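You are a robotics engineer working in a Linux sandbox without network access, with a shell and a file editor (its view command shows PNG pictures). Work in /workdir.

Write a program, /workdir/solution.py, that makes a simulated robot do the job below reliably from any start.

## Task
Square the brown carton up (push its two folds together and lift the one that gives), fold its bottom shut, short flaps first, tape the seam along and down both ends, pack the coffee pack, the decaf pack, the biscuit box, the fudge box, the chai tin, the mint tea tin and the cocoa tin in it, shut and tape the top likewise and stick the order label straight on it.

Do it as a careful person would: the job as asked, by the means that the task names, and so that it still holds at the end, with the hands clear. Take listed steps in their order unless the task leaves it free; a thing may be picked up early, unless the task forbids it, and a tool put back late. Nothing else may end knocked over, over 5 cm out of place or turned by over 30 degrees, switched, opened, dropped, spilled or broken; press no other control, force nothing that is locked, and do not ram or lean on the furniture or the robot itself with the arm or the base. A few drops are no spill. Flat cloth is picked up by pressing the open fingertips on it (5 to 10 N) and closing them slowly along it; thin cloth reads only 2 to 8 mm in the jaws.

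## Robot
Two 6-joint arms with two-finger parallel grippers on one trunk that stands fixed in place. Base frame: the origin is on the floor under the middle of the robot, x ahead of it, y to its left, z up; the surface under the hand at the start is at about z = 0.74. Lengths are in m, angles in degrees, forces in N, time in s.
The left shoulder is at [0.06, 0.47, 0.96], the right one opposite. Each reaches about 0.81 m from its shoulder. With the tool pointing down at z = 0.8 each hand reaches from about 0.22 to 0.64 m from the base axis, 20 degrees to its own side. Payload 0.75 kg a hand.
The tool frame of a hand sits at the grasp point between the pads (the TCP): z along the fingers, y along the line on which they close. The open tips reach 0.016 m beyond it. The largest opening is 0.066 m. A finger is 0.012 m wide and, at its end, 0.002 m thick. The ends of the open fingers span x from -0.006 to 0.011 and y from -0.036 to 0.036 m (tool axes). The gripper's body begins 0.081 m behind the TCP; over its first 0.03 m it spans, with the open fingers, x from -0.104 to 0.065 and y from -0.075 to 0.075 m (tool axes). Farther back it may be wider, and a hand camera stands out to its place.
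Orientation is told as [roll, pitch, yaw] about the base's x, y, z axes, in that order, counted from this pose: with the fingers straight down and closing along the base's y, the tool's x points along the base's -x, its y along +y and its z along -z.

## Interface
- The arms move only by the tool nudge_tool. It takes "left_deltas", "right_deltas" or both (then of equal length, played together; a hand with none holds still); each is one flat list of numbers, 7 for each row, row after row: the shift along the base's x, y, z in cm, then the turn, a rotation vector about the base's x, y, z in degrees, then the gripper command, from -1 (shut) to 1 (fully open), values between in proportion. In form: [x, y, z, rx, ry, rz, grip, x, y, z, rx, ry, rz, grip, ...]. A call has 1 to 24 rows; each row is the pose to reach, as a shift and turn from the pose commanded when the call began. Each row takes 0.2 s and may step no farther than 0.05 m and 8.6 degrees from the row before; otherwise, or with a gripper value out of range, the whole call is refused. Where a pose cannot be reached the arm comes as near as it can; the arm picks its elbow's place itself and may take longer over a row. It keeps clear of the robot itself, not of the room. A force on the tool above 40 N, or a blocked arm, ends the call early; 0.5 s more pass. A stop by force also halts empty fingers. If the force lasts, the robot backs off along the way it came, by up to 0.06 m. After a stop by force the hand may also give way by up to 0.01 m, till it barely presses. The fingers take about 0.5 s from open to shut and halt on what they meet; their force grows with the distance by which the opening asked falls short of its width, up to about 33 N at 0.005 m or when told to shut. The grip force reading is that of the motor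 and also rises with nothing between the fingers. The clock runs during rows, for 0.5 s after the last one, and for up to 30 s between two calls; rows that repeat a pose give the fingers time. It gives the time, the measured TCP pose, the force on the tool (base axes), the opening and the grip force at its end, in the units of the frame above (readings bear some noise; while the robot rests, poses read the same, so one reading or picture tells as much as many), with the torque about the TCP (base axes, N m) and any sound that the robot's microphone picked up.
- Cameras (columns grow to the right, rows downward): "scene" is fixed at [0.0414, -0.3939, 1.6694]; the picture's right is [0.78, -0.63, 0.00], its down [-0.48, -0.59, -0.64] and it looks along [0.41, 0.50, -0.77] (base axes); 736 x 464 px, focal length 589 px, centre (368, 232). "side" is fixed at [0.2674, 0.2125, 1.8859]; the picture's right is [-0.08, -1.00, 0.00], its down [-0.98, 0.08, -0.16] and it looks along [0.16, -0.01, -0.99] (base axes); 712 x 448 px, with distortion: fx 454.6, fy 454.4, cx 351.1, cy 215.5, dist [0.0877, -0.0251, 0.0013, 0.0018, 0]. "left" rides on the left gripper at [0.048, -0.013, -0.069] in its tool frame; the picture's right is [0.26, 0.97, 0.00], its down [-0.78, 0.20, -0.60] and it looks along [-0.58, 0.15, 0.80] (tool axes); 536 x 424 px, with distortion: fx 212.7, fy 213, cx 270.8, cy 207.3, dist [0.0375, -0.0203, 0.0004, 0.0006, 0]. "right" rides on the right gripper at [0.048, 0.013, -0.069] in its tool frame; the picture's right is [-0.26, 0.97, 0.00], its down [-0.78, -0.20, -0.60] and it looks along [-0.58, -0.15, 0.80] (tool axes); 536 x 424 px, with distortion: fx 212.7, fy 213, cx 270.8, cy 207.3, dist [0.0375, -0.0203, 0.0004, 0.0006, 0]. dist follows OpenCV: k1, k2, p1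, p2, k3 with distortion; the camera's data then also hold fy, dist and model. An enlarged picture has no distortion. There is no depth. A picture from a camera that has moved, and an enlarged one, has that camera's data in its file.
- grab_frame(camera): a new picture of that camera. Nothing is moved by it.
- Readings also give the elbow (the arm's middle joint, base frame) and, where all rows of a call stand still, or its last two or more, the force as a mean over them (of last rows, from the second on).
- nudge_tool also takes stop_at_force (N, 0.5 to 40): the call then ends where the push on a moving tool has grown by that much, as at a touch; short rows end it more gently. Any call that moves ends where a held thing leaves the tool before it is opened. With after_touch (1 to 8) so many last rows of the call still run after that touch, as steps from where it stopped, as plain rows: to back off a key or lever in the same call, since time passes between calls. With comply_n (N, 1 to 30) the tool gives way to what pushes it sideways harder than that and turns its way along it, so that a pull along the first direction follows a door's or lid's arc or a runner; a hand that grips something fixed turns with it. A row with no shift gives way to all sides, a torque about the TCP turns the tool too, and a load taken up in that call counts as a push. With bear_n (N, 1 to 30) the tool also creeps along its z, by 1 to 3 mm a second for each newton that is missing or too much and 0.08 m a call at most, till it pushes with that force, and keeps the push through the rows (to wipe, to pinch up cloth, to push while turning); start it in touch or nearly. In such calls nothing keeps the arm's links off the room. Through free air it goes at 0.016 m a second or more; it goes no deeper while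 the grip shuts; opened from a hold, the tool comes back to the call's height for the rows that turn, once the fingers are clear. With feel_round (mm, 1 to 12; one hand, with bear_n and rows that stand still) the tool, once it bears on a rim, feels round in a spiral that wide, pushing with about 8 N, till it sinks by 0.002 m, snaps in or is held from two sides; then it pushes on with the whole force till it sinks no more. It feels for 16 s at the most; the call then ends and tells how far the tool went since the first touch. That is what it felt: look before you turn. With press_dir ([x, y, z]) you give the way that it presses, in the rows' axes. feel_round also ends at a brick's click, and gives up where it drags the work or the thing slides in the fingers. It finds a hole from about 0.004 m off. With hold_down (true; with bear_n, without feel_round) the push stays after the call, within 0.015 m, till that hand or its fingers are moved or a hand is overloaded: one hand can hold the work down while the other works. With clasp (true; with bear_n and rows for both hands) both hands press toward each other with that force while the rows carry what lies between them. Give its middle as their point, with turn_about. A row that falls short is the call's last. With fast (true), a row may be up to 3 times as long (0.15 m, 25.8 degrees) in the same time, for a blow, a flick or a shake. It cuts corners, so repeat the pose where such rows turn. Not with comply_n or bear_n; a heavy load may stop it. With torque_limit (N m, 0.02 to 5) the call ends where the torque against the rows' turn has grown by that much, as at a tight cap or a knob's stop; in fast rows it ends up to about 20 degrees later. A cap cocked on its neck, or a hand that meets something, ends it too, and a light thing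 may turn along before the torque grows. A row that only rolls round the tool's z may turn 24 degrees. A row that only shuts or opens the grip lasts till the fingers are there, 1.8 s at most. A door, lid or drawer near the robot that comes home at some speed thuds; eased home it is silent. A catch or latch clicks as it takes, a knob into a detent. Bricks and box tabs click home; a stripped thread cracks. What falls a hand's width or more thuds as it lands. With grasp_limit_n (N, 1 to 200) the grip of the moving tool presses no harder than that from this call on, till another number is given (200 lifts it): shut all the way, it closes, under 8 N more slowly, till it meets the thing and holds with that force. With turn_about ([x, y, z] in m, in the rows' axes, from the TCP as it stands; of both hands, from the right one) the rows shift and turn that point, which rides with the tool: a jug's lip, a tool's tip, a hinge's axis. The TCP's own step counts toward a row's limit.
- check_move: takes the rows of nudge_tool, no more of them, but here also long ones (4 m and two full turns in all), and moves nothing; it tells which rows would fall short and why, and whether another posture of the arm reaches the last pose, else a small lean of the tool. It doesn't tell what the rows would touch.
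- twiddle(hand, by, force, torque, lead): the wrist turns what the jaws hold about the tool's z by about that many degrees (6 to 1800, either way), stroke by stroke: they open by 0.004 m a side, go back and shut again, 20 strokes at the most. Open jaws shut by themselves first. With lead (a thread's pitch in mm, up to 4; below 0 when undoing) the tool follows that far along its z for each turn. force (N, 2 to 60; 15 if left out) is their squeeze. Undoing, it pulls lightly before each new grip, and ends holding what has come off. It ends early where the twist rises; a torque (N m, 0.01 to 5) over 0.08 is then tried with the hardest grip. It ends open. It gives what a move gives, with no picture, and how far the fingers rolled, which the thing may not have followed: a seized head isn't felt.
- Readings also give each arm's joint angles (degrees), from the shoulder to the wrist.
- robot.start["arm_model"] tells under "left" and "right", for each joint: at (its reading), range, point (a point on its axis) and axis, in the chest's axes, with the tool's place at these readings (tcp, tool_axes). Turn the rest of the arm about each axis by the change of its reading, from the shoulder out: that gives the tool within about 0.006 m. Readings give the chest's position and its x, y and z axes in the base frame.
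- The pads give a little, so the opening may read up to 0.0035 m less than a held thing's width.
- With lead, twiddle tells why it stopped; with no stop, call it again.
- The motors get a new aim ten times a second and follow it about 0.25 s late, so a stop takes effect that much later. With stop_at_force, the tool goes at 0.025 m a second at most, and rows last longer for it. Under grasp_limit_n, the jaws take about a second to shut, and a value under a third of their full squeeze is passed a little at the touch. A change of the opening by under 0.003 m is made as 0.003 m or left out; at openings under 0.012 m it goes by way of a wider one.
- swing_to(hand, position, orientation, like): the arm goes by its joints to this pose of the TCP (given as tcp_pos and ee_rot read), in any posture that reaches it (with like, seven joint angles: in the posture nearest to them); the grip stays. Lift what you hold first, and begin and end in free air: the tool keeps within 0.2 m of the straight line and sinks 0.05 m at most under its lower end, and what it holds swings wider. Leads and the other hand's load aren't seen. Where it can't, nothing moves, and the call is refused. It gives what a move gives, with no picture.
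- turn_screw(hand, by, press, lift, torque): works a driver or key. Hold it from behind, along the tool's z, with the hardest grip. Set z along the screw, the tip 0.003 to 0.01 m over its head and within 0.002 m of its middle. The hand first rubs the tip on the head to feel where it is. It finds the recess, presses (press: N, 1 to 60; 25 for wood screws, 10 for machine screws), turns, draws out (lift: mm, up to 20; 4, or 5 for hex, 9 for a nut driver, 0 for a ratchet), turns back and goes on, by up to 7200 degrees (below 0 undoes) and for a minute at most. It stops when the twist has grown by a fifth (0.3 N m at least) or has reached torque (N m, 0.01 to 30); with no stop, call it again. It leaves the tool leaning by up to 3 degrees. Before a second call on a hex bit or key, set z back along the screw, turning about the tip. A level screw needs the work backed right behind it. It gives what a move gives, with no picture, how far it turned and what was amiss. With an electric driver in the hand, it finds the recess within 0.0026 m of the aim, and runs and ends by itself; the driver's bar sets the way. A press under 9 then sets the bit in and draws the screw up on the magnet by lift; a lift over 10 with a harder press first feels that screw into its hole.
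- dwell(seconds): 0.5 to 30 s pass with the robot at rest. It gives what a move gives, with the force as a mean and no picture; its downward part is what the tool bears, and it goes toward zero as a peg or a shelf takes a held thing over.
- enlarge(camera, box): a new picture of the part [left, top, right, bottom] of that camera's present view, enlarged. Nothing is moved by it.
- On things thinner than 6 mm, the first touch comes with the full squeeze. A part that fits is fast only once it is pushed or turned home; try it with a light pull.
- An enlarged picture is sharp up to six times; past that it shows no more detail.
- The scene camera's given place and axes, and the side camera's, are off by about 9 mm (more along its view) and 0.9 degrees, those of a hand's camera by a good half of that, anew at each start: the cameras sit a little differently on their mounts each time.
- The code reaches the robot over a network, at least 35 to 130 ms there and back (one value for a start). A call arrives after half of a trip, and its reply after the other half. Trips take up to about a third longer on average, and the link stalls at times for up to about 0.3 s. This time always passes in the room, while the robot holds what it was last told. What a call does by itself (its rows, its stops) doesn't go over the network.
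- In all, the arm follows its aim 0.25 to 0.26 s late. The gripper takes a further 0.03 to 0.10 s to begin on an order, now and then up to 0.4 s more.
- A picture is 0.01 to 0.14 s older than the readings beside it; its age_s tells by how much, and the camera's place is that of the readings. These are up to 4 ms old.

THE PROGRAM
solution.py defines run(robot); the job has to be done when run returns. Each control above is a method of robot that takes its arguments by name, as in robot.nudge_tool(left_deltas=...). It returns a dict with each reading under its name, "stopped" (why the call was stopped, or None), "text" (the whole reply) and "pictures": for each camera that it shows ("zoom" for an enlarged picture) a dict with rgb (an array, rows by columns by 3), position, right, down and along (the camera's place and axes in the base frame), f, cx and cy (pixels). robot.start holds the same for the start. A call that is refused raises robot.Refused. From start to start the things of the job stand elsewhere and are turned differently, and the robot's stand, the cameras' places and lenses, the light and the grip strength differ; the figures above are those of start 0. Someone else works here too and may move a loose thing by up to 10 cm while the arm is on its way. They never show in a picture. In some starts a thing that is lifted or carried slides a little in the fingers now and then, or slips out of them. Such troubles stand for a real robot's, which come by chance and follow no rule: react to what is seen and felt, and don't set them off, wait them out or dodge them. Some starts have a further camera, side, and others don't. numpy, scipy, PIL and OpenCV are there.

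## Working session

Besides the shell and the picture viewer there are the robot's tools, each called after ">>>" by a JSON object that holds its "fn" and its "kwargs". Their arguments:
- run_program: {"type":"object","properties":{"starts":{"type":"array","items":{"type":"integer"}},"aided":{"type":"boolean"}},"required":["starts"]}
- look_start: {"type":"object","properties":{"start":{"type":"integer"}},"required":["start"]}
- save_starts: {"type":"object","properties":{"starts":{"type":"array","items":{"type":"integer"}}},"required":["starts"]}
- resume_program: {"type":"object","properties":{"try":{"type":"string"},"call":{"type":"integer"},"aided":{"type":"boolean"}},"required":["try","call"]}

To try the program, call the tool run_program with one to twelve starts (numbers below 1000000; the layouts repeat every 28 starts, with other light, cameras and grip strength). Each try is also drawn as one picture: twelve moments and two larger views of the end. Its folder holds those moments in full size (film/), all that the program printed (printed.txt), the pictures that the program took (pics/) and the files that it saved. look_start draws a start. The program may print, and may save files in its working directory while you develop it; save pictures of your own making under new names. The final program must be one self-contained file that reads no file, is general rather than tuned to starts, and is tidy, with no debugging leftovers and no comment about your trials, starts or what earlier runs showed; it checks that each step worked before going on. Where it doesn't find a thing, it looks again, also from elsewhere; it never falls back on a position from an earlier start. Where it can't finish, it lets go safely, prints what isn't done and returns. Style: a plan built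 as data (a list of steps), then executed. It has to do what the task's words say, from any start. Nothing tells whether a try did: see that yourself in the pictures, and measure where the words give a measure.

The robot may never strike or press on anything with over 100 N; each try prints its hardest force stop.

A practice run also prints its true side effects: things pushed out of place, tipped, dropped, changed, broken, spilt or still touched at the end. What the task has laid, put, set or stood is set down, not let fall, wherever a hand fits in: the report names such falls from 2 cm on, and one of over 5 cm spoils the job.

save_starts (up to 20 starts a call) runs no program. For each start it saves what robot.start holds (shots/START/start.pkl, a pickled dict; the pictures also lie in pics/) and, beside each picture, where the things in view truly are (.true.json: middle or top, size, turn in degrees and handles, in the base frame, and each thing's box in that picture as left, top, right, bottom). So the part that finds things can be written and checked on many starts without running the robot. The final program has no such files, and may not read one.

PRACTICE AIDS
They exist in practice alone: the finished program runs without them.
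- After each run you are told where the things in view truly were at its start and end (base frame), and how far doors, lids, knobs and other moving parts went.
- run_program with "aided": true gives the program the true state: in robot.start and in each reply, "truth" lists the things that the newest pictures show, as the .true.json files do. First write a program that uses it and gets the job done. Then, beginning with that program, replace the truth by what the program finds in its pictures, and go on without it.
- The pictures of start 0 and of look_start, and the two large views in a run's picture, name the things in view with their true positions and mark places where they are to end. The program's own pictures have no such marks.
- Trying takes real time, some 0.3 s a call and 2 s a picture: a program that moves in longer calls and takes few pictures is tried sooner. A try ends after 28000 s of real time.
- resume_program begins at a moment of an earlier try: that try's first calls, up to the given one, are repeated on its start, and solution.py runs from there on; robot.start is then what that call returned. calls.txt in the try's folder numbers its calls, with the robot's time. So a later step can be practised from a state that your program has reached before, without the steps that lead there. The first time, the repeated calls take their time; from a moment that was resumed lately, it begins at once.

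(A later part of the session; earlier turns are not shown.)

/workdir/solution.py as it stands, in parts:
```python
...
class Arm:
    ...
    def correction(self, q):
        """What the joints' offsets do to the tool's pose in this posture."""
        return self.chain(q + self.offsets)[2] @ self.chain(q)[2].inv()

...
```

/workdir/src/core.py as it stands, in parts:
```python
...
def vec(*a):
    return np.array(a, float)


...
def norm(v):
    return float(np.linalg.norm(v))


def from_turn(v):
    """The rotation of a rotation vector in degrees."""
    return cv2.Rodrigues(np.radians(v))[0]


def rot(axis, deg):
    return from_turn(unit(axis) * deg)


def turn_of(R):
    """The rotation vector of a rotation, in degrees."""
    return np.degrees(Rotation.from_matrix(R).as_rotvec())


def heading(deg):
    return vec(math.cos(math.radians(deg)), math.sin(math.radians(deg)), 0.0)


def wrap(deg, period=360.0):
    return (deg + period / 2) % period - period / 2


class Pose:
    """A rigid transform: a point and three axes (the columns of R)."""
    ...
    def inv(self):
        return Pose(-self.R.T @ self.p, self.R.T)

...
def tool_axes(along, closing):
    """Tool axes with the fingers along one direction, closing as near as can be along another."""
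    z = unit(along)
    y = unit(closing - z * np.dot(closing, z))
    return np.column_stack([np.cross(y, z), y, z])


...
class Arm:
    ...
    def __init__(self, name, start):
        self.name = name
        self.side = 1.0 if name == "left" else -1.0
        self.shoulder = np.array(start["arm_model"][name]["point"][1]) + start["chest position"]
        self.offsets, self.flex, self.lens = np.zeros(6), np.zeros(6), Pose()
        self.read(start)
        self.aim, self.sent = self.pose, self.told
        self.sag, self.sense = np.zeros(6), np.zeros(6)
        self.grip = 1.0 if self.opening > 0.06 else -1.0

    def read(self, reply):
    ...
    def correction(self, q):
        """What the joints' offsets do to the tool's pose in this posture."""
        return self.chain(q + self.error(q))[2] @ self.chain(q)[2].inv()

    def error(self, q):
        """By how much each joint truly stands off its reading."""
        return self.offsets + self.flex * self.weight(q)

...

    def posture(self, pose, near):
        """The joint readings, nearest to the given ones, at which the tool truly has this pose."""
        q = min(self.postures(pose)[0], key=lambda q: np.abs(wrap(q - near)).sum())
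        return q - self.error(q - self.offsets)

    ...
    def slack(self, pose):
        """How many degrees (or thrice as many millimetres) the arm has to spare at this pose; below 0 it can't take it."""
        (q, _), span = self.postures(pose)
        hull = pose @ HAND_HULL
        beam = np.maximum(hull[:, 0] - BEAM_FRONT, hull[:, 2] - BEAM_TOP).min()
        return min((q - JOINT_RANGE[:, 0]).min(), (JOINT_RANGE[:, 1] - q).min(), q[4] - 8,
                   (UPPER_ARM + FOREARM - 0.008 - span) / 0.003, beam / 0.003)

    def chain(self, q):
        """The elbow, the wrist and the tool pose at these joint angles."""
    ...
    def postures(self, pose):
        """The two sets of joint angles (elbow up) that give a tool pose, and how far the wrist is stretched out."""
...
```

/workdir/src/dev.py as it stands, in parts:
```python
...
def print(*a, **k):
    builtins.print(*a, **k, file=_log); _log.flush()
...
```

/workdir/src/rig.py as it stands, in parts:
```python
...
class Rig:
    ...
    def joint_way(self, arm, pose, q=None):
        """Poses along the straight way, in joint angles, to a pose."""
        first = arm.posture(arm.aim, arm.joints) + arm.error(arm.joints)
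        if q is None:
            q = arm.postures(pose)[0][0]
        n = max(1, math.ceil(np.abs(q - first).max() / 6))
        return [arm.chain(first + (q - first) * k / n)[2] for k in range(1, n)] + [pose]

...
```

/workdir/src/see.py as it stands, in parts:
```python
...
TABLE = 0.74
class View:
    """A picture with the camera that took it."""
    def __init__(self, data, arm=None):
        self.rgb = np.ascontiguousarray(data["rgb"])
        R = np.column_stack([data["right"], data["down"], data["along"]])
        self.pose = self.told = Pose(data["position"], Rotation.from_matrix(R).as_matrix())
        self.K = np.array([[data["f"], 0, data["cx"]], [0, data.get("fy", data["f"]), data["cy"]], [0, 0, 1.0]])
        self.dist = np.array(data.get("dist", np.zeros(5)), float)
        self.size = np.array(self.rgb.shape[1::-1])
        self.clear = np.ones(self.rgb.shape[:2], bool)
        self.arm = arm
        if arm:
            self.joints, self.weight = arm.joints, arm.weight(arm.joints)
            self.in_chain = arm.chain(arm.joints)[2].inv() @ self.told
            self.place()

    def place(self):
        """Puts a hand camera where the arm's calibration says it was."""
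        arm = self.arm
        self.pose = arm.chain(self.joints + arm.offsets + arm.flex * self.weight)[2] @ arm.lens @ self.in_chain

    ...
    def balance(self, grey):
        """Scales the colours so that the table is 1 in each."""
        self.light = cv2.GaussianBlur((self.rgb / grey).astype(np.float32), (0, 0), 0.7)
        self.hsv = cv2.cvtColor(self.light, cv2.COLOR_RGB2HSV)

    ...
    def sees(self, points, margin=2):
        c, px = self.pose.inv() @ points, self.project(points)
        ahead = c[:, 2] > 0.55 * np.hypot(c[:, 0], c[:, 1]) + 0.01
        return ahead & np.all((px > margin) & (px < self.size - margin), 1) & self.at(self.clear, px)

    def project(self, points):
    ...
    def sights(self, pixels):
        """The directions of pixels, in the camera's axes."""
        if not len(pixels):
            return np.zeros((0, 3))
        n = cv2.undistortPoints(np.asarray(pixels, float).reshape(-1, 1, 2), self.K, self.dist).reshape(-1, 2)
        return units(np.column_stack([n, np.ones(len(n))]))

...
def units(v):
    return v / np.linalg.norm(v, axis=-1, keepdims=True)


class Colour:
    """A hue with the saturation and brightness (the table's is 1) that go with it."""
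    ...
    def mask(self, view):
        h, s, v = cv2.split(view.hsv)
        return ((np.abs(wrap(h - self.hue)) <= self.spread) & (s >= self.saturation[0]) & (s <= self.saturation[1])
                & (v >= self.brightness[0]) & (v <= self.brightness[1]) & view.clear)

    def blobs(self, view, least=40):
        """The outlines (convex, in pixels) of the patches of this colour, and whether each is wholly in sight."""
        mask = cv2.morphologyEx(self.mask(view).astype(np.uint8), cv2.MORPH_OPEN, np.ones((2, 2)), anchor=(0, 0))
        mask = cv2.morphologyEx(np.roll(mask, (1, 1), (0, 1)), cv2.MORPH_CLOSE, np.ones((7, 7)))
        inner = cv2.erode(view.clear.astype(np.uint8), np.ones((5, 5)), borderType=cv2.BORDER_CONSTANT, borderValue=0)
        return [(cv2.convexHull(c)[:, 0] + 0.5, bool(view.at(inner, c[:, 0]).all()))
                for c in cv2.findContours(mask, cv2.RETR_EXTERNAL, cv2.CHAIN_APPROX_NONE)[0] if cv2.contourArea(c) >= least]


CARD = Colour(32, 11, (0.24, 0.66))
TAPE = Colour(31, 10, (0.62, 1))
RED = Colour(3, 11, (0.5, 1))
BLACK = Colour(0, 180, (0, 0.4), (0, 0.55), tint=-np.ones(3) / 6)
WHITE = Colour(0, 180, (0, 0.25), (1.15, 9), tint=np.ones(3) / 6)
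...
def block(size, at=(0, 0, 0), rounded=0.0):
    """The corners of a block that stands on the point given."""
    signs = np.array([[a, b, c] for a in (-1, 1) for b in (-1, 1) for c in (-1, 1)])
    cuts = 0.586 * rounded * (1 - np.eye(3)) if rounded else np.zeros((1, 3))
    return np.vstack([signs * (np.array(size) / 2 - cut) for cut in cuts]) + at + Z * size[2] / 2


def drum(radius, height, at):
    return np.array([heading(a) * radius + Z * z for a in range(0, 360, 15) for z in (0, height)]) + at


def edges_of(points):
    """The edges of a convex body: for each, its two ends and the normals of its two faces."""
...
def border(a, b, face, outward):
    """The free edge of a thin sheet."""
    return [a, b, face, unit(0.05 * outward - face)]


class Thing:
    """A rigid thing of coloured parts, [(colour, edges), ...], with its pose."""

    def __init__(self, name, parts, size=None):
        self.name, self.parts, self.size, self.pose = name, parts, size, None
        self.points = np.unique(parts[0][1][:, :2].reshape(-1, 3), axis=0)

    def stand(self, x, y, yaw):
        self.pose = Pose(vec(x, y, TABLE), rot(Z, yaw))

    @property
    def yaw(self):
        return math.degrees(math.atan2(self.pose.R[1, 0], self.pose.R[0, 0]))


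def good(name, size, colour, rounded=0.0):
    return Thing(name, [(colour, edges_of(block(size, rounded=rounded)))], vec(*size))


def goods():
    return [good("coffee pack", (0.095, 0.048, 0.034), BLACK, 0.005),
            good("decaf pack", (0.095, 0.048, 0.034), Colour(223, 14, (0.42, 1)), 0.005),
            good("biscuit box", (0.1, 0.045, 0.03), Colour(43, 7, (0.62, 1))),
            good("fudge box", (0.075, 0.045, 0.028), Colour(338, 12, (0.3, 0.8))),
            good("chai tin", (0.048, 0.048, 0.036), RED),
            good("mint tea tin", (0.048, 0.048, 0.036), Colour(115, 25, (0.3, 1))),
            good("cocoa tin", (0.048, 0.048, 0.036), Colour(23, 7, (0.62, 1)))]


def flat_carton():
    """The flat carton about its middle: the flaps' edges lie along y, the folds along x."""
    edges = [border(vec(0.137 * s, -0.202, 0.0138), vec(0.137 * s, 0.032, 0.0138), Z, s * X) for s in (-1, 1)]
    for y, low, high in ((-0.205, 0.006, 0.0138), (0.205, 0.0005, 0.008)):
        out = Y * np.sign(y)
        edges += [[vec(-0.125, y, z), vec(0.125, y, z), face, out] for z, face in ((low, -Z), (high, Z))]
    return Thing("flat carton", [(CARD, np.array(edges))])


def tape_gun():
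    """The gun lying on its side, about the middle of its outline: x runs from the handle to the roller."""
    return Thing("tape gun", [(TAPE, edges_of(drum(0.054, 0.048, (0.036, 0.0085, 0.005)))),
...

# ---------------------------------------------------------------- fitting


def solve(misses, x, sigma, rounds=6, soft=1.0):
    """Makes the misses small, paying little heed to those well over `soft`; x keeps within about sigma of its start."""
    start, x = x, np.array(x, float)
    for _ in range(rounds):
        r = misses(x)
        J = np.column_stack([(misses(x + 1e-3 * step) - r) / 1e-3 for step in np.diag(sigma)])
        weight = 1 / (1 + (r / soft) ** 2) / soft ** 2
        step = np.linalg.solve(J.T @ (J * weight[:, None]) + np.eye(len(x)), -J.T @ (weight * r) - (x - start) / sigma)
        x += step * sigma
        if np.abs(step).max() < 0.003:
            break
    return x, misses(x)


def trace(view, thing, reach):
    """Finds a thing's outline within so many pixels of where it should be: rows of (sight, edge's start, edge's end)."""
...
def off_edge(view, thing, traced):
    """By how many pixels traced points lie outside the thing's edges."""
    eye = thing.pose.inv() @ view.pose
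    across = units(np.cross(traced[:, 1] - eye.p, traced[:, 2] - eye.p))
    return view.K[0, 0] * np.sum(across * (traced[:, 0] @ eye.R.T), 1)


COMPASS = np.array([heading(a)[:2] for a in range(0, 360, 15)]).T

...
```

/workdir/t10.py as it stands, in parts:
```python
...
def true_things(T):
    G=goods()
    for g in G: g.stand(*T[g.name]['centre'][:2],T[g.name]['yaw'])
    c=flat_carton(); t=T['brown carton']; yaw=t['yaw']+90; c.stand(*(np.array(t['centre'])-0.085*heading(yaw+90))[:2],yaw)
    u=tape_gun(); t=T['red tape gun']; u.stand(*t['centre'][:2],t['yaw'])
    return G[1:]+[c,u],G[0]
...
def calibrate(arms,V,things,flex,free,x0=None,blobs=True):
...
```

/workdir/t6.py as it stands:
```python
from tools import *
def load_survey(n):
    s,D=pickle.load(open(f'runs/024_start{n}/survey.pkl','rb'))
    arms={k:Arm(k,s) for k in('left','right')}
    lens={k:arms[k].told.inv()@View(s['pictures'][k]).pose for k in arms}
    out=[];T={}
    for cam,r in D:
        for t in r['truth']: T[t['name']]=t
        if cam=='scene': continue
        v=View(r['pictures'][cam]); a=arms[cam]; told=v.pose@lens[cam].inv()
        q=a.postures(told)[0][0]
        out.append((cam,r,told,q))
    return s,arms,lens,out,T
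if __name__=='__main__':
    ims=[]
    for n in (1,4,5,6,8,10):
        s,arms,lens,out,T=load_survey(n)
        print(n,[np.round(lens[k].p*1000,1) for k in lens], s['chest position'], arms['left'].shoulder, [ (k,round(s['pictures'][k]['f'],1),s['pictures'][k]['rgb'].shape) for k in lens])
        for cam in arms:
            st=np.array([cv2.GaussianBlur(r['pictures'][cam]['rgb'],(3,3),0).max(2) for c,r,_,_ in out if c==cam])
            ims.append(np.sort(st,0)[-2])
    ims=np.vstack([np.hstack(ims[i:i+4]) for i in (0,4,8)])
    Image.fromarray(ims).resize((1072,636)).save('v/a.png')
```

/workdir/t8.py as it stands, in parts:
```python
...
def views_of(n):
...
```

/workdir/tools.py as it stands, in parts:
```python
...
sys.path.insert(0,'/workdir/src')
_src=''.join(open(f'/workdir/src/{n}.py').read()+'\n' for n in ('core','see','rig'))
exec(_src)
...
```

View /workdir/v/a.png

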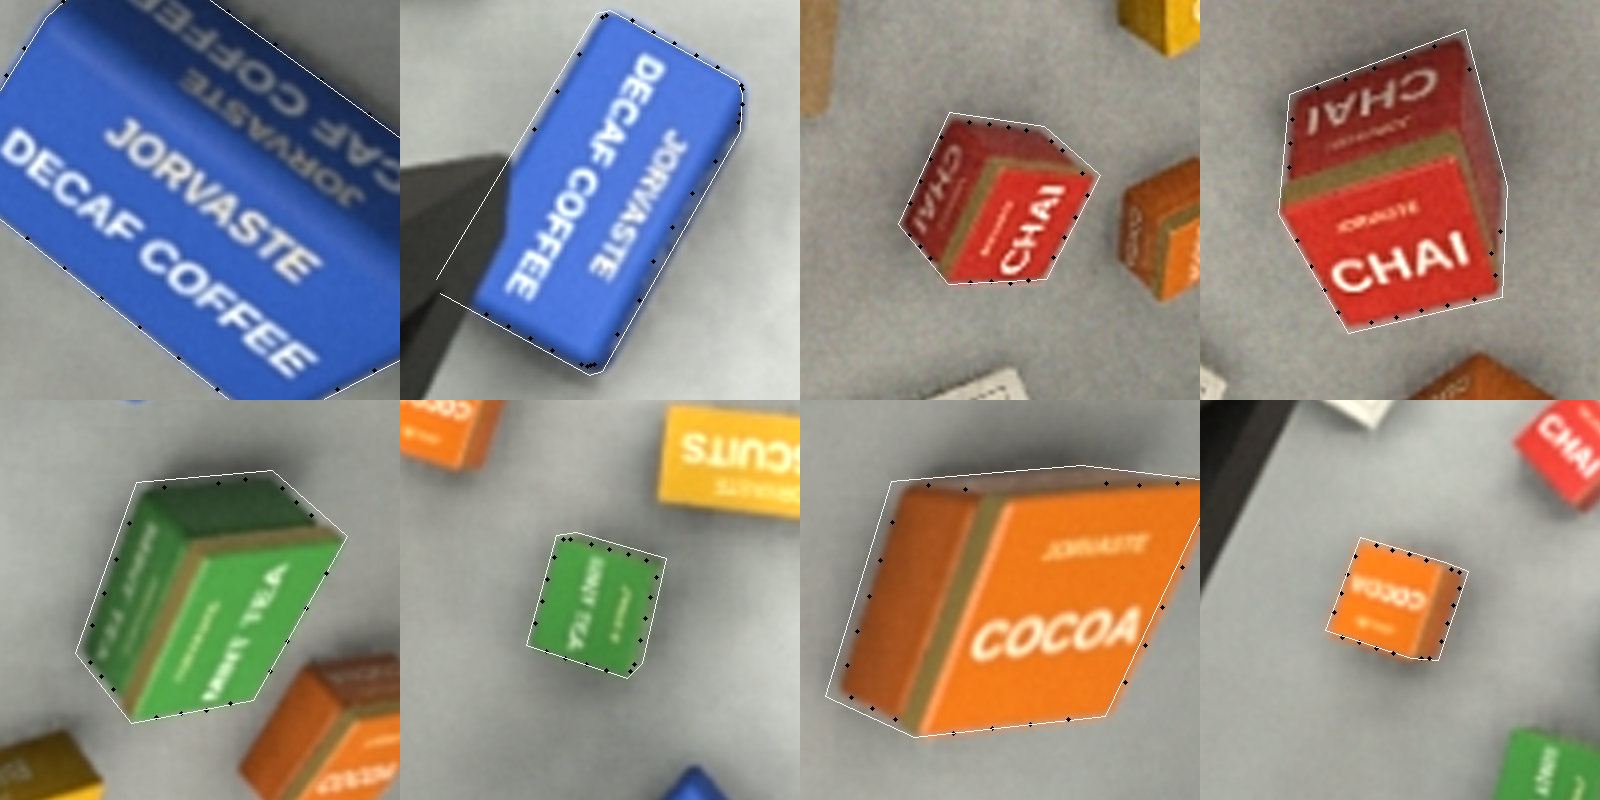

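```bash
cd /workdir && cat > t12.py <<'E'
from t10 import *
from collections import defaultdict
D=defaultdict(list)
for n in (1,4,5,6,8,10):
    s,arms,V,T=views_of(n); things,_=true_things(T)
    x,r,E=calibrate(arms,V,things,0,False)
    print(n,'med %.2f p80 %.2f'%(np.median(abs(r)),np.percentile(abs(r),80)))
    _,cof=true_things(T)
    for v,t,tr in E+[(v,cof,trace(v,cof,4)) for v in V]:
        if not len(tr): continue
        eye=t.pose.inv()@v.pose.p
        for e,o in zip(tr,off_edge(v,t,tr)):
            m=(e[1]+e[2])/2; d=norm(m-eye)
            if d>0.33: continue
            kind='vert' if abs(e[1][2]-e[2][2])>0.01 else 'top' if m[2]>0.016 else 'low'
            nm=t.name[-4:]if 'tin' in t.name else t.name[:5]
            if 'flat' in t.name: kind='%d,%d,%d'%tuple(np.round(m*1000))+(' out' if np.dot(eye[:2]-m[:2],[np.sign(m[0]),0] if abs(m[0])>.1 else [0,np.sign(m[1])])>0 else ' in')
            if 'gun' in t.name: kind+=' roll' if m[0]>-0.02 else ' handle'
            D[nm,kind].append(o*d/213*1000)
for k in sorted(D): print(k,len(D[k]),np.round(np.percentile(D[k],[25,50,75]),1))
E
python3 t12.py
```

```text
1 med 0.43 p80 1.01
4 med 0.47 p80 1.16
5 med 0.45 p80 1.11
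6 med 0.63 p80 1.44
8 med 0.49 p80 1.14
10 med 0.73 p80 1.51
(' tin', 'low') 183 [-2.7 -2.  -1.2]
(' tin', 'top') 298 [-1.  -0.6 -0.1]
(' tin', 'vert') 132 [-2.4 -1.9 -1.1]
('biscu', 'low') 94 [-0.6 -0.1  0.3]
('biscu', 'top') 141 [-0.9 -0.4 -0.1]
('biscu', 'vert') 79 [-0.9 -0.4  0. ]
('coffe', 'low') 162 [-1.1 -0.3  1.7]
('coffe', 'top') 265 [-1.4 -0.4  0.2]
('coffe', 'vert') 86 [-1.2 -0.7  0.4]
('decaf', 'low') 72 [-1.9 -1.  -0.5]
('decaf', 'top') 140 [-1.4 -0.7 -0.2]
('decaf', 'vert') 39 [-1.7 -0.8 -0.1]
('flat ', '-137,-85,14 out') 6 [-1.1 -0.9 -0.6]
('flat ', '0,-205,6 out') 67 [-2.7 -1.   0.1]
('flat ', '0,205,0 out') 153 [-3.6 -2.2 -0.3]
('flat ', '0,205,8 in') 76 [-2.9 -2.  -0.6]
('flat ', '137,-85,14 in') 25 [-0.4 -0.2 -0. ]
('fudge', 'low') 51 [-0.5 -0.3 -0.1]
('fudge', 'top') 65 [-0.5 -0.2  0.1]
('fudge', 'vert') 36 [-0.7 -0.3 -0.1]
('tape ', 'low roll') 28 [-5.1 -2.   3. ]
('tape ', 'top handle') 136 [-2.1 -0.3  0.6]
('tape ', 'top roll') 514 [-0.3 -0.   0.7]
('tape ', 'vert handle') 28 [-2.1 -1.  -0.3]
('tape ', 'vert roll') 46 [-1.7 -0.7  0.2]
```

```bash
cd /workdir && python3 - <<'E'
s=open('src/see.py').read()
i=s.index('    def blobs(self'); j=s.index('CARD = Colour')
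s=s[:i].rstrip()+'\n\n\n'+s[j:]
s=s[:s.index('COMPASS =')].rstrip()+'\n'
s=s.replace('''        h, s, v = cv2.split(view.hsv)
        return ((np.abs(wrap(h - self.hue)) <= self.spread) & (s >= self.saturation[0]) & (s <= self.saturation[1])
                & (v >= self.brightness[0]) & (v <= self.brightness[1]) & view.clear)''','''        if self not in view.masks:
            h, s, v = cv2.split(view.hsv)
            view.masks[self] = ((np.abs(wrap(h - self.hue)) <= self.spread) & (s >= self.saturation[0]) & (s <= self.saturation[1])
                                & (v >= self.brightness[0]) & (v <= self.brightness[1]))
        return view.masks[self]''')
s=s.replace("        self.arm = arm\n","        self.arm, self.masks = arm, {}\n")
i=s.index('class Thing'); j=s.index('# ---------------------------------------------------------------- fitting')
s=s[:i]+'''class Thing:
    """A rigid thing of coloured parts, [(colour, edges), ...]; it is searched for by blocks, [(colour, size, foot), ...]."""

    def __init__(self, name, parts, blocks, period=180):
        self.name, self.parts, self.blocks, self.period = name, parts, blocks, period
        self.size, self.pose = vec(*blocks[0][1]), None

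    def stand(self, x, y, yaw):
        self.pose = Pose(vec(x, y, TABLE), rot(Z, yaw))

    @property
    def yaw(self):
        return math.degrees(math.atan2(self.pose.R[1, 0], self.pose.R[0, 0]))

    @property
    def place(self):
        return vec(*self.pose.p[:2], self.yaw)


def pack(name, size, colour, rounded=0.0):
    return Thing(name, [(colour, edges_of(block(size, rounded=rounded)))], [(colour, size, (0, 0, 0))])


def tin(name, colour):
    shape = np.vstack([block((0.0454, 0.0454, 0.001)), block((0.0474, 0.0474, 0.0001), (0, 0, 0.0357))])
    return Thing(name, [(colour, edges_of(shape))], [(colour, (0.048, 0.048, 0.036), (0, 0, 0))], 90)


def goods():
    return [pack("coffee pack", (0.095, 0.048, 0.034), BLACK, 0.006),
            pack("decaf pack", (0.095, 0.048, 0.034), Colour(223, 14, (0.42, 1)), 0.0065),
            pack("biscuit box", (0.1, 0.045, 0.03), Colour(43, 7, (0.62, 1))),
            pack("fudge box", (0.075, 0.045, 0.028), Colour(338, 12, (0.28, 0.8))),
            tin("chai tin", Colour(3, 11, (0.36, 1))),
            tin("mint tea tin", Colour(115, 30, (0.22, 1))),
            tin("cocoa tin", Colour(22, 7, (0.55, 1)))]


def flat_carton():
    """The flat carton about its middle: the flaps' edges lie along y, the folds along x."""
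    edges = [border(vec(0.137 * s, -0.202, 0.0138), vec(0.137 * s, 0.032, 0.0138), Z, s * X) for s in (-1, 1)]
    for y, low, high in ((-0.204, 0.006, 0.0138), (0.203, 0.0005, 0.008)):
        edges += [[vec(-0.045, y, z), vec(0.045, y, z), face, Y * np.sign(y)] for z, face in ((low, -Z), (high, Z))]
        edges += [[vec(0.055 * s, y - 0.001 * np.sign(y), z), vec(0.128 * s, y - 0.001 * np.sign(y), z), face, Y * np.sign(y)]
                  for s in (-1, 1) for z, face in ((low, -Z), (high, Z))]
    return Thing("flat carton", [(CARD, np.array(edges))], [(CARD, (0.407, 0.272, 0.004)[1::-1] + (0.004,), (0, 0, 0.006))])


def tape_gun():
    """The gun lying on its side, about the middle of its outline: x runs from the handle to the roller."""
    handle, roll = (RED, (0.1305, 0.022, 0.03), (-0.08825, -0.017, 0.014)), (0.036, 0.0085, 0.005)
    return Thing("tape gun", [(RED, edges_of(block(*handle[1:], 0.006))), (TAPE, edges_of(drum(0.054, 0.048, roll)))],
                 [handle, (RED, (0.06, 0.06, 0.002), (*roll[:2], 0.052))], 360)


def order_label():
    size, foot = (0.114, 0.076, 0.0002), (0, 0, 0.075)
    return Thing("order label", [(WHITE, edges_of(block(size, foot)))], [(WHITE, size, foot)])


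'''+s[j:]
s=s.replace("(0.407, 0.272, 0.004)[1::-1] + (0.004,)","(0.272, 0.407, 0.004)")
s=s.replace('''def solve(misses, x, sigma, rounds=6, soft=1.0):
    """Makes the misses small, paying little heed to those well over `soft`; x keeps within about sigma of its start."""
    start, x = x, np.array(x, float)''','''def solve(misses, x, sigma, soft, rounds=4, likely=None):
    """Makes the misses small, paying little heed to those well over `soft`; x keeps within about sigma of what is likely."""
    likely, x = x if likely is None else likely, np.array(x, float)''')
s=s.replace("weight = 1 / (1 + (r / soft) ** 2) / soft ** 2","weight = 0.25 / (soft ** 2 + r ** 2)").replace("(x - start) / sigma","(x - likely) / sigma")
s+='''

def paint(views, colour, heights, cells):
    """For places on the table: 1 where the views agree on a body of this colour between two heights, -1 where on none."""
    votes, weights = 0.0, 0.1
    for view in views:
        mask = cv2.morphologyEx(colour.mask(view).astype(np.uint8), cv2.MORPH_CLOSE, np.ones((5, 5))) > 0
        levels = [np.column_stack([cells, np.full(len(cells), TABLE + z)]) for z in heights]
        seen = np.array([view.sees(points) for points in levels])
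        filled = np.all(~seen | [view.at(mask, view.project(points)) for points in levels], 0)
        steep = np.maximum(units(view.pose.p - levels[0])[:, 2], 0) ** 2
        weight = steep * np.where(filled, seen.mean(0), 1.0)
        votes, weights = votes + weight * (2.0 * filled - 1), weights + weight
    return votes / weights


def search(views, thing, area, avoid=(), cell=0.004):
    """The likeliest place (x, y, yaw) of a thing within an area (two corners), and how well it fits, from 0 to 1."""
    reach = max(norm(np.abs(foot[:2]) + np.array(size[:2]) / 2) for _, size, foot in thing.blocks) + 0.015
    half = math.ceil(reach / cell)
    xs, ys = (np.arange(low - half * cell, high + half * cell, cell) for low, high in zip(*area))
    cells = np.stack(np.meshgrid(xs, ys, indexing="ij"), -1)
    maps = [np.float32(paint(views, colour, (foot[2] + 0.25 * size[2], foot[2] + size[2]), cells.reshape(-1, 2))).reshape(cells.shape[:2])
            for colour, size, foot in thing.blocks]
    free = np.ones(cells.shape[:2], bool)
    for at, radius in avoid:
        free &= np.linalg.norm(cells - at[:2], axis=-1) > radius
    local = np.stack(np.meshgrid(*[np.arange(-half, half + 1) * cell] * 2, indexing="ij"), -1)
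    best = (None, -1.0)
    for yaw in np.arange(-thing.period / 2, thing.period / 2, min(15.0, 0.6 / reach)):
        fit = 0.0
        for (_, size, foot), painted in zip(thing.blocks, maps):
            beyond = (np.abs(local @ rot(Z, yaw)[:2, :2] - foot[:2]) - np.array(size[:2]) / 2).max(-1)
            core, ring = (beyond < 0) & (beyond > -0.03), (beyond > 0.002) & (beyond < 0.012)
            fit = fit + cv2.filter2D(painted, -1, np.float32(core / core.sum() - ring / ring.sum()), borderType=cv2.BORDER_CONSTANT)
        fit = np.where(free, fit / 2 / len(maps), -1)[half:-half, half:-half]
        i, j = np.unravel_index(np.argmax(fit), fit.shape)
        if fit[i, j] > best[1]:
            best = (vec(*cells[i + half, j + half], yaw), float(fit[i, j]))
    return best
'''
open('src/see.py','w').write(s)
E
cat > t8.py <<'E'
from t6 import *
def views_of(n):
    s,arms,lens,out,T=load_survey(n); V=[]
    for cam,r,told,q in out:
        arms[cam].joints=q; V.append(View(r['pictures'][cam],arms[cam]))
    for a in arms.values():
        own=[v for v in V if v.arm is a]
        grey=np.median(np.vstack([v.grey() for v in own]),0)
        st=np.sort([v.rgb.max(2) for v in own],0)[-2]; a.st=st/grey.mean()
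        clear=cv2.dilate((cv2.GaussianBlur(st,(3,3),0)<0.55*grey.mean()).astype('uint8'),np.ones((3,3)))==0
        for v in own: v.balance(grey); v.clear=clear
    return s,arms,V,T
def true_place(name,T):
    if name=='flat carton':
        t=T['brown carton']; yaw=t['yaw']+90; return vec(*(np.array(t['centre'])-0.085*heading(yaw+90))[:2],yaw)
    t=T['red tape gun' if 'gun' in name else name]
    return vec(*t['centre'][:2],t['yaw']+(90 if 'label' in name else 0))
AREA=((0.2,-0.7),(0.8,0.8))
if __name__=='__main__':
  for n in (1,4,10):
    s,arms,V,T=views_of(n); print('start',n)
    for g in goods()+[tape_gun(),flat_carton(),order_label()]:
        c=true_place(g.name,T); L=[]
        for k,v in enumerate(V):
            p,f=search([v],g,AREA,cell=0.008)
            if f>0.45: L.append('%d:%d/%d'%(k,100*f,100*norm(p[:2]-c[:2])))
        print('  ',g.name[:6],*L)
E
time python3 t8.py
```

```text
start 1
   coffee 2:49/69 3:52/71 4:61/3 7:55/69 12:45/2
   decaf  0:68/1 14:63/1
   biscui 0:54/0 2:56/2 4:67/2 12:56/2 14:59/1
   fudge  2:77/2 4:64/3 14:73/2
   chai t 1:60/2 2:86/1 3:70/65 4:71/2 5:56/65 7:72/65 9:58/64 10:51/2 11:72/67 12:64/3 13:49/7 14:81/1
   mint t 0:50/0 14:83/1
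   cocoa  0:46/4 4:74/2 9:57/7 10:55/0 12:49/0 13:48/4 15:76/1
   tape g 2:62/4 7:49/4 11:65/2
   flat c 2:45/3 6:56/0
   order  2:65/2 11:63/2 15:48/26
start 4
   coffee 0:46/2 2:50/70 9:56/1 10:51/1 11:47/67
   decaf  0:45/2 1:60/0 2:77/3 4:64/1 12:59/2 13:52/1 14:75/1 15:69/2
   biscui 0:47/3 1:48/1 2:46/1 4:53/1 9:46/0 10:54/1 12:49/2 13:54/1 14:50/3 15:62/2
   fudge  2:80/0 6:46/7 8:45/0 9:80/0 11:68/1 12:46/8 14:56/5 15:80/2
   chai t 1:56/1 2:76/0 4:63/2 6:58/4 8:60/0 9:60/1 10:55/1 11:70/63 12:49/5 13:70/0 15:66/3
   mint t 0:68/3 1:58/0 2:79/2 4:81/0 8:47/0 10:70/0 12:71/3 13:54/1 14:70/2 15:73/2
   cocoa  0:51/5 1:66/1 2:84/1 4:66/1 6:50/4 8:71/0 10:54/1 13:61/1
   tape g 2:53/2 11:68/0
   flat c 2:60/1 9:66/1
   order  2:57/51 3:47/15 7:55/1 8:46/41 9:51/27 11:63/2 15:50/35
start 10
   coffee 0:52/6 2:57/69 4:52/1 11:52/66 15:52/58
   decaf  0:56/0 2:83/2 4:64/2 12:83/0 14:83/1
   biscui 2:62/1 4:59/4 6:47/0 8:52/3 10:51/4 12:47/0 15:51/5
   fudge  2:66/3 4:59/6 14:76/2
   chai t 2:63/81 3:47/74 5:47/76 7:47/74 9:51/75 11:60/71 14:65/1
   mint t 14:76/3
   cocoa  0:53/0 14:78/2
   tape g 2:60/4 3:58/3 5:48/5 9:56/0 11:66/3
   flat c 2:55/2 8:46/1
   order  2:53/2 4:46/39 5:52/31 8:49/42 11:55/1 15:45/36
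real	0m40.211s
user	0m40.111s
sys	0m0.203s
```

```bash
cd /workdir && cat > src/calib.py <<'E'
# ---------------------------------------------------------------- calibration

BENCH = ((0.2, -0.7), (0.8, 0.8))  # the part of the table that the arms can work on
FINGERTIPS = np.array([[0.005, -0.033, 0.016], [0.005, 0.033, 0.016]])
ARM_SIGMA = np.r_[np.full(6, 3.0), np.full(3, 0.005), np.full(3, 0.4)]


def around(at, radius):
    return (at[0] - radius, at[1] - radius), (at[0] + radius, at[1] + radius)


def study_hand(arm, views):
    """Learns a hand camera's colour balance and where it sees the open fingers."""
    arm.grey = np.median(np.vstack([view.grey() for view in views]), 0)
    bright = np.sort([view.rgb.max(2) for view in views], 0)[-2] / arm.grey.mean()
    dark = cv2.resize(np.float32(bright), None, fx=4, fy=4, interpolation=cv2.INTER_CUBIC) < 0.65
    outlines = sorted(cv2.findContours(np.uint8(dark), cv2.RETR_EXTERNAL, cv2.CHAIN_APPROX_NONE)[0], key=len)[-2:]
    outlines = sorted(((c[:, 0] + 0.5) / 4 for c in outlines), key=lambda c: c[:, 0].mean())
    arm.tips = views[0].sights([c[np.argmax(c @ vec(0.55 * inward + 0.25 * arm.side, -1))] for c, inward in zip(outlines, (1, -1))])
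    arm.clear = cv2.dilate(np.uint8(cv2.GaussianBlur(bright, (3, 3), 0) < 0.55), np.ones((3, 3))) == 0
    for view in views:
        view.balance(arm.grey)
        view.clear = arm.clear


def tip_misses(view):
    seen = (view.arm.lens @ view.in_hand).inv() @ FINGERTIPS
    return view.K[0, 0] * (seen[:, :2] / seen[:, 2:] - view.arm.tips[:, :2] / view.arm.tips[:, 2:]).ravel()


def adjust(arms, views, things, misses, soft, tips=3.0):
    """Fits both arms' joint offsets, their cameras' seats and the things' places to what was seen."""
    own = [next(view for view in views if view.arm is arm) for arm in arms]

    def all_misses(x):
        for arm, numbers in zip(arms, x[:24].reshape(2, 12)):
            arm.offsets, arm.lens = numbers[:6], Pose(numbers[6:9], from_turn(numbers[9:]))
        for view in views:
            view.place()
        for thing, place in zip(things, x[24:].reshape(-1, 3)):
            thing.stand(*place)
        return np.concatenate([misses()] + [tip_misses(view) * soft / tips for view in own] * 4)

    x = np.concatenate([np.r_[arm.offsets, arm.lens.p, turn_of(arm.lens.R)] for arm in arms] + [thing.place for thing in things])
    sigma = np.r_[ARM_SIGMA, ARM_SIGMA, np.tile([0.05, 0.05, 10], len(things))]
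    return solve(all_misses, x, sigma, soft, likely=np.r_[np.zeros(24), x[24:]])[1]


def keep_clear_of(things):
    """Circles on the table that the things fill."""
    return [(thing.pose @ vec(*foot), max(size[:2]) / 2 + 0.03) for thing in things for _, size, foot in thing.blocks]


def spot(views, thing, avoid):
    """Where most single views find a thing, with each view's own finding; nothing if none does."""
    finds = [(view, *search([view], thing, BENCH, avoid, 0.008)) for view in views]
    finds = [find for find in finds if find[2] > 0.45]
    if not finds:
        return []
    near = lambda find: [other for other in finds if norm(other[1][:2] - find[1][:2]) < 0.08]
    finds = near(max(finds, key=lambda find: sum(fit - 0.4 for _, _, fit in near(find)) + find[2]))
    thing.stand(*max(finds, key=lambda find: find[2])[1])
    return finds


def calibrate(arms, views, gun, carton, items):
    """Finds the things and the arms' errors together; gives the things that it found."""
    sightings = {gun: spot(views, gun, [])}
    taken = keep_clear_of([gun] if gun.pose else [])
    sightings.update({thing: spot(views, thing, taken) for thing in [carton] + items if thing.blocks[0][0] is not BLACK})
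    middle = lambda thing: vec(0, 0, thing.blocks[0][2][2] + thing.size[2] / 2)
    marks = [(view, thing, view.project(vec(*place[:2], TABLE) + middle(thing))[0])
             for thing, finds in sightings.items() for view, place, _ in finds]
    things = [thing for thing, finds in sightings.items() if finds]
    for soft in (10, 3):
        adjust(arms, views, things, lambda: np.concatenate([v.project(t.pose @ middle(t))[0] - px for v, t, px in marks]), soft)
    for thing in things:
        thing.stand(*search(views, thing, around(thing.place, 0.04))[0])
    for reach, soft in ((9, 3.0), (5, 1.2), (3, 0.6)):
        traces = [(view, thing, trace(view, thing, reach)) for view in views for thing in things]
        traces = [t for t in traces if len(t[2]) > 2]
        misses = adjust(arms, views, things, lambda: np.concatenate([off_edge(*t) for t in traces]), soft)
    return misses
E
python3 - <<'E'
s=open('/workdir/src/see.py').read()
s=s.replace("            self.in_chain = arm.chain(arm.joints)[2].inv() @ self.told\n","            self.in_hand = arm.told.inv() @ self.told\n            self.tool = arm.chain(arm.joints)[2].inv() @ arm.told\n")
s=s.replace("self.joints, self.weight = arm.joints, arm.weight(arm.joints)","self.joints = arm.joints")
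s=s.replace("arm.chain(self.joints + arm.offsets + arm.flex * self.weight)[2] @ arm.lens @ self.in_chain","arm.chain(self.joints + arm.offsets)[2] @ self.tool @ arm.lens @ self.in_hand")
open('/workdir/src/see.py','w').write(s)
s=open('/workdir/src/core.py').read()
i=s.index('    def error(self'); j=s.index('    def posture(self')
s=s[:i]+s[j:]
s=s.replace('q + self.error(q)','q + self.offsets').replace('q - self.error(q - self.offsets)','q - self.offsets').replace("self.offsets, self.flex, self.lens = np.zeros(6), np.zeros(6), Pose()","self.offsets, self.lens = np.zeros(6), Pose()")
open('/workdir/src/core.py','w').write(s)
s=open('/workdir/src/rig.py').read()
s=s.replace('arm.error(arm.joints)','arm.offsets')
open('/workdir/src/rig.py','w').write(s)
E
sed -i "s/('core','see','rig')/('core','see','calib','rig')/" tools.py
cat > t13.py <<'E'
from t6 import *
from t8 import true_place
import time
def views_of(n):
    s,arms,lens,out,T=load_survey(n); V=[]
    for cam,r,told,q in out:
        arms[cam].joints=q; arms[cam].told=told; V.append(View(r['pictures'][cam],arms[cam]))
    for a in arms.values(): study_hand(a,[v for v in V if v.arm is a])
    return s,list(arms.values()),V,T
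def lean(tilt,toward): return heading(toward)*math.sin(math.radians(tilt))-Z*math.cos(math.radians(tilt))
def work(a):
    return [Pose(vec(x,y*a.side,0.76),tool_axes(lean(t,-a.side*60),heading(c))) for x in(0.32,0.5) for y in(0.0,0.3) for t in (0,40) for c in (30,120)]
if __name__=='__main__':
  for n in [int(a) for a in sys.argv[1:]] or (1,4,5,6,8,10):
    s,A,V,T=views_of(n); G=goods(); u,c=tape_gun(),flat_carton(); t0=time.time()
    r=calibrate(A,V,u,c,G); things=[t for t in G+[u,c] if t.pose]
    print('start',n,'%.0fs'%(time.time()-t0),len(r),'med %.2f p80 %.2f'%(np.median(abs(r)),np.percentile(abs(r),80)),' '.join('%s(%d,%d,%.1f)'%(t.name[:4],*(1000*(t.place-true_place(t.name,T))[:2]),wrap((t.place-true_place(t.name,T))[2],t.period)) for t in things))
    est=[(a.offsets.copy(),a.lens) for a in A]
    for t in things: t.stand(*true_place(t.name,T))
    P=[t.pose for t in things]
    for reach,soft in ((9,3),(5,1.2),(3,.6)):
        tr=[(v,t,trace(v,t,reach)) for v in V for t in things]; tr=[t for t in tr if len(t[2])>2]
        r=adjust(A,V,[],lambda:np.concatenate([off_edge(*t) for t in tr]),soft,tips=300)
    for a,(o,l) in zip(A,est):
        e=np.array([a.chain(a.postures(p)[0][0]-a.offsets+o)[2].p-p.p for p in work(a)])*1000
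        print('   ',a.name[0],np.round(o,1),np.round(l.p*1000,1),'| true',np.round(a.offsets,1),np.round(a.lens.p*1000,1),'tips',np.round(tip_misses(next(v for v in V if v.arm is a)),1),'err',np.round(e.mean(0),1),np.round(abs(e).max(0),1))
E
(python3 t13.py 1 4 5 > /tmp/a.txt & python3 t13.py 6 8 10 > /tmp/b.txt; wait); cat /tmp/a.txt /tmp/b.txt
```

```text
start 1 19s 1752 med 0.31 p80 0.77 deca(0,3,-0.4) bisc(0,3,-0.5) fudg(0,2,0.1) chai(1,3,-0.2) mint(1,3,0.8) coco(0,1,-0.3) tape(0,2,0.3) flat(0,2,-0.5)
    l [ 0.1 -0.   0.1 -0.5  0.1 -2.3] [-7.7 -2.5  0.3] | true [ 0.3 -0.1  0.  -0.4  0.1 -2.3] [-7.4 -2.   2.9] tips [-4.4  7.1 -5.6  6.6] err [-2.5  4.9 -0.7] [24.5 29.5  0.9]
    r [-1.7 -0.1  0.   4.6  0.  -1.8] [ 4.4  2.7 -8.4] | true [-1.8  0.1 -0.   4.6  0.1 -1.9] [  4.8   2.5 -10.6] tips [ 6.   4.9 -2.2  7.2] err [-3.9 -2.4  1. ] [26.9 26.2  1.3]
start 4 20s 1958 med 0.26 p80 0.66 deca(-1,0,0.8) bisc(0,0,0.3) fudg(3,0,0.1) chai(2,0,-1.8) mint(0,0,-0.3) coco(2,1,-0.4) tape(5,0,0.8) flat(2,0,0.3)
    l [-1.3 -0.5  0.2  2.6  1.1 -5.4] [ 3.8 -2.4 -4.3] | true [-1.1 -0.3  0.1  2.6  1.2 -5.5] [ 3.  -2.3 -4.7] tips [3.2 4.6 0.7 2.2] err [-2.5  4.2  1.1] [24.7 28.2  1.6]
    r [ 1.   0.2 -0.3 -2.5 -0.8  2. ] [1.7 6.7 2.4] | true [ 1.  -0.2  0.2 -2.5 -0.9  2.2] [3.1 6.8 3.3] tips [ 3.9  8.3  0.6 10.4] err [-1.6 -2.9 -1. ] [25.4 28.   1.4]
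start 5 18s 1691 med 0.31 p80 0.75 deca(4,3,-0.8) bisc(2,2,-0.2) fudg(2,2,0.3) chai(1,1,-0.6) mint(4,1,-1.0) coco(2,3,-0.0) tape(3,1,0.8) flat(3,1,-0.1)
    l [-0.2  0.3 -0.7  0.3  0.6  3.2] [ 9.2  0.1 -2.9] | true [ 0.1  0.1 -0.4  0.4  0.6  3.3] [ 9.2  0.3 -2. ] tips [-0.6  5.9 -3.4  5.7] err [-0.7  4.8 -0.2] [23.2 29.9  0.3]
    r [ 0.1  0.1 -0.7 -0.3  0.4  0.8] [ 6.8  0.6 -5.5] | true [ 0.2 -0.1 -0.3 -0.4  0.4  1. ] [ 8.   0.7 -6.8] tips [ 4.3  8.4  0.9 10.5] err [-1.2 -2.9  0.1] [25.  27.8  0.4]
start 6 19s 1738 med 0.30 p80 0.75 deca(-11,2,1.0) bisc(-10,1,-0.2) fudg(-9,1,-0.4) chai(-8,4,-0.7) mint(-11,3,-3.3) coco(-12,1,0.0) tape(-8,0,0.5) flat(-10,0,0.2)
    l [ 0.1 -0.1 -0.1 -0.6  3.8  1.6] [-0.2  3.6 -1. ] | true [-0.2  0.6 -1.2 -0.9  3.8  1.4] [-1.6  3.4  2.3] tips [-1.8  8.5 -0.8  7.6] err [-9.   3.9  0.8] [30.2 26.   1.1]
    r [-0.4 -0.4  0.5  1.2  2.   0.4] [ 1.6 -1.3  4.2] | true [-1.   0.4 -0.6  1.3  2.2 -0. ] [-1.5 -2.3  6. ] tips [3.8 6.  4.2 4.7] err [-9.9 -2.2  1.5] [30.9 23.9  2.2]
start 8 19s 1640 med 0.25 p80 0.67 deca(-2,2,0.2) bisc(0,2,0.0) fudg(0,3,-0.1) chai(-1,4,0.3) mint(0,0,1.1) coco(0,2,-0.6) tape(0,-1,0.3) flat(-1,1,0.1)
    l [ 0.5  0.  -0.2 -1.8  1.3  0.8] [ 0.1 -2.3 -6.7] | true [ 0.6  0.2 -0.5 -1.7  1.3  0.7] [ 0.9 -2.3 -3.9] tips [-2.   7.5 -2.8  6.5] err [-3.7  4.5  0.4] [25.4 28.3  0.6]
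    r [ 0.5  0.1  0.1 -2.1  0.   1.1] [-4.8  1.8  0.8] | true [ 0.5  0.3 -0.1 -2.   0.   1. ] [-6.1  2.1  1.8] tips [-1.1  4.9 -3.   8.5] err [-3.7 -3.4  0.7] [26.  27.5  1. ]
start 10 18s 1462 med 0.35 p80 0.85 deca(-2,0,-1.1) bisc(-3,-4,-0.7) fudg(-2,-2,-0.9) chai(-2,1,-0.6) mint(-2,0,-6.0) coco(-1,0,-1.0) tape(-7,-6,0.1) flat(-5,-1,-0.7)
    l [ 1.2  0.   0.1 -2.6  0.1 -0.7] [ 3.  -0.6 -8.5] | true [ 0.7  0.2 -0.2 -2.5  0.2 -0.8] [ 4.3 -1.  -5.7] tips [-1.  10.1 -2.7  7.8] err [-6.8  1.5  0. ] [29.5 24.7  0.2]
    r [ 1.9  0.7 -0.7 -6.7  2.4  0.1] [-6.3  0.9  3.7] | true [ 1.9  1.  -1.5 -6.8  2.8 -0.1] [-8.3  2.8  9.7] tips [-5.4  8.1 -0.7  7.3] err [-5.6 -6.1 -0.9] [25.6 28.4  2. ]
```

```bash
cd /workdir && cat > t14.py <<'E'
from t13 import *
out=[]
for n in (1,4,5,6,8,10):
    s,A,V,T=views_of(n); things=goods()[1:]+[tape_gun(),flat_carton()]
    calibrate(A,V,things[-2],things[-1],things[:-2])
    for t in things: t.stand(*true_place(t.name,T))
    for reach,soft in ((9,3),(5,1.2),(3,.6),(3,.5)):
        tr=[(v,t,trace(v,t,reach)) for v in V for t in things]; tr=[t for t in tr if len(t[2])>2]
        r=adjust(A,V,[],lambda:np.concatenate([off_edge(*t) for t in tr]),soft,tips=300)
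    for a in A:
        v=next(v for v in V if v.arm is a); C=a.lens@v.in_hand
        out.append((n,a.name,a.offsets.copy(),a.lens.p,turn_of(a.lens.R),C.p,a.tips@C.R.T))
pickle.dump(out,open('truecal.pkl','wb'))
for n,name,o,l,lr,p,d in out:
    print(n,name,np.round(1000*(p+d*((0.016-p[2])/d[:,2])[:,None])[:,:2].ravel(),1))
E
python3 t14.py
```

```text
1 left [  8.3 -31.5   8.6  33.7]
1 right [  8.5 -34.7   8.3  34.4]
4 left [  6.7 -34.6   6.   32.1]
4 right [  9.6 -32.4   9.7  33.3]
5 left [  7.9 -32.9   8.5  33.2]
5 right [ 10.5 -32.7  10.7  33.1]
6 left [  8.8 -32.2   8.7  31.7]
6 right [  8.1 -33.3   7.2  31.5]
8 left [  8.6 -32.5   8.6  32.7]
8 right [  6.9 -31.4   8.   34.4]
10 left [  9.9 -33.1   9.5  32.2]
10 right [  7.8 -29.    7.6  33.3]
```

```bash
cd /workdir && sed -i 's/FINGERTIPS = .*/FINGERTIPS = np.array([[0.0085, -0.0328, 0.016], [0.0085, 0.0328, 0.016]])/; s/soft, tips=3.0/soft, tips=0.7/' src/calib.py && python3 - <<'E'
s=open('/workdir/t13.py').read()
s=s.replace("for t in (0,40) for c in (30,120)]","for t in (0,40) for c in (30,120) if a.slack(Pose(vec(x,y*a.side,0.76),tool_axes(lean(t,-a.side*60),heading(c))))>0]").replace(",tips=300","")
s=s.replace("np.round(e.mean(0),1),np.round(abs(e).max(0),1)","np.round(e.mean(0),1),np.round(abs(e-e.mean(0)).max(0),1)")
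open('/workdir/t13.py','w').write(s)
E
(python3 t13.py 1 4 5 > /tmp/a.txt & python3 t13.py 6 8 10 > /tmp/b.txt; wait); cat /tmp/a.txt /tmp/b.txt
```

```text
start 1 19s 1742 med 0.30 p80 0.74 deca(0,2,-0.4) bisc(0,2,-0.5) fudg(1,2,0.1) chai(1,2,-0.7) mint(1,2,1.1) coco(0,1,-0.2) tape(0,2,0.3) flat(0,2,-0.5)
    l [ 0.1 -0.1  0.1 -0.5  0.1 -2.3] [-7.  -3.   1.7] | true [ 0.3 -0.1  0.1 -0.4  0.1 -2.1] [-7.3 -2.8  3. ] tips [-1.5 -0.5 -0.5  0. ] err [ 0.7  1.2 -0.4] [0.8 0.4 0.2]
    r [-1.7 -0.  -0.   4.6  0.  -1.9] [ 4.1  2.7 -8.6] | true [-1.9  0.1 -0.   4.6  0.1 -2.1] [  4.7   2.3 -10.3] tips [ 3.5 -0.5 -3.   0.3] err [-0.5  0.9  0.6] [0.6 0.4 0.3]
start 4 19s 1962 med 0.28 p80 0.66 deca(-1,0,0.9) bisc(1,0,0.4) fudg(3,1,0.1) chai(2,0,-1.7) mint(0,1,-0.4) coco(2,2,-0.8) tape(5,0,0.7) flat(2,0,0.2)
    l [-1.3 -0.6  0.2  2.6  1.1 -5.6] [ 4.2 -2.  -3.9] | true [-1.1 -0.4  0.1  2.6  1.1 -5.6] [ 4.  -1.5 -3.6] tips [ 1.8 -0.2  1.8 -1.3] err [0.9 1.1 0.8] [0.8 0.5 0.4]
    r [ 1.   0.2 -0.3 -2.5 -0.8  1.9] [2.  6.5 3. ] | true [ 1.  -0.2  0.2 -2.5 -0.9  2.2] [2.2 6.6 3. ] tips [ 0.3  0.1 -0.5  0.5] err [ 2.1  0.8 -0.6] [0.9 0.6 0.2]
start 5 19s 1683 med 0.31 p80 0.75 deca(4,3,-1.0) bisc(2,1,-0.3) fudg(2,1,0.3) chai(1,1,-0.5) mint(4,0,-1.0) coco(3,2,-0.1) tape(4,1,0.8) flat(3,1,-0.1)
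    l [-0.2  0.2 -0.7  0.3  0.6  3.3] [ 9.4  0.2 -2.1] | true [ 0.1  0.1 -0.4  0.4  0.6  3.5] [ 9.2  0.2 -1.7] tips [ 0.3 -0.4 -0.5  0.1] err [ 2.3  1.  -0.2] [0.5 0.7 0.1]
    r [ 0.1  0.1 -0.7 -0.3  0.5  0.8] [ 6.2  0.6 -6.3] | true [ 0.2 -0.1 -0.3 -0.3  0.4  1. ] [ 6.7  0.6 -7.3] tips [ 1.1  0.3 -0.4  0.9] err [2.3 0.5 0.1] [0.8 0.7 0.2]
start 6 19s 1739 med 0.30 p80 0.74 deca(-11,2,1.0) bisc(-10,2,-0.3) fudg(-9,1,-0.2) chai(-8,4,-0.9) mint(-11,3,-3.3) coco(-11,1,0.1) tape(-8,1,0.6) flat(-10,1,0.2)
    l [ 0.1 -0.1 -0.1 -0.6  3.8  1.5] [-0.4  3.6 -0.5] | true [-0.2  0.6 -1.3 -0.9  3.8  1.4] [-1.4  3.4  1.3] tips [-0.4  0.   1.4  0.2] err [-6.   0.7  1.3] [1.  1.9 0.3]
    r [-0.4 -0.3  0.4  1.3  2.   0.4] [ 0.8 -1.4  3.9] | true [-1.   0.3 -0.6  1.3  2.2  0. ] [-1.1 -1.7  5.9] tips [-0.2 -0.   1.8 -2.3] err [-6.6  1.5  1. ] [1.  1.9 0.4]
start 8 19s 1631 med 0.27 p80 0.72 deca(-2,1,0.2) bisc(0,1,-0.0) fudg(0,2,-0.2) chai(-1,3,0.3) mint(0,-1,1.2) coco(0,1,-0.5) tape(-1,-1,0.2) flat(-1,0,-0.0)
    l [ 0.6  0.  -0.3 -1.7  1.3  0.8] [ 0.8 -2.5 -5.4] | true [ 0.6  0.3 -0.5 -1.7  1.4  0.8] [ 0.9 -2.5 -4.2] tips [-0.4 -0.1  0.3  0.1] err [-0.6  0.6  0.9] [0.7 0.1 0.3]
    r [ 0.5  0.1  0.1 -2.1  0.   0.9] [-4.7  1.1  0.9] | true [ 0.5  0.2 -0.1 -2.  -0.   0.7] [-5.8  1.1  2.4] tips [-2.7 -0.8 -1.5  0.5] err [-0.4 -0.3  0.5] [0.4 0.3 0.1]
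start 10 18s 1462 med 0.33 p80 0.84 deca(-2,0,-0.7) bisc(-3,-3,-0.4) fudg(-2,-2,-0.8) chai(-2,0,-0.4) mint(-2,0,-5.9) coco(-1,0,-1.0) tape(-6,-6,-0.0) flat(-5,-1,-0.5)
    l [ 1.1 -0.   0.1 -2.6  0.1 -0.7] [ 3.6 -0.6 -7.4] | true [ 0.8  0.2 -0.2 -2.6  0.2 -0.8] [ 3.7 -0.9 -6.2] tips [0.2 1.3 0.  0.3] err [-2.8 -1.7  0.5] [0.8 0.8 0.1]
    r [ 1.8  0.5 -0.6 -6.8  2.4  0.3] [-5.8  1.4  5.5] | true [ 2.   1.1 -1.7 -6.8  2.8  0.2] [-7.3  2.   8.5] tips [-5.2  0.7  0.  -0.5] err [-3.2 -3.1  0.1] [3.1 0.8 0.5]
```

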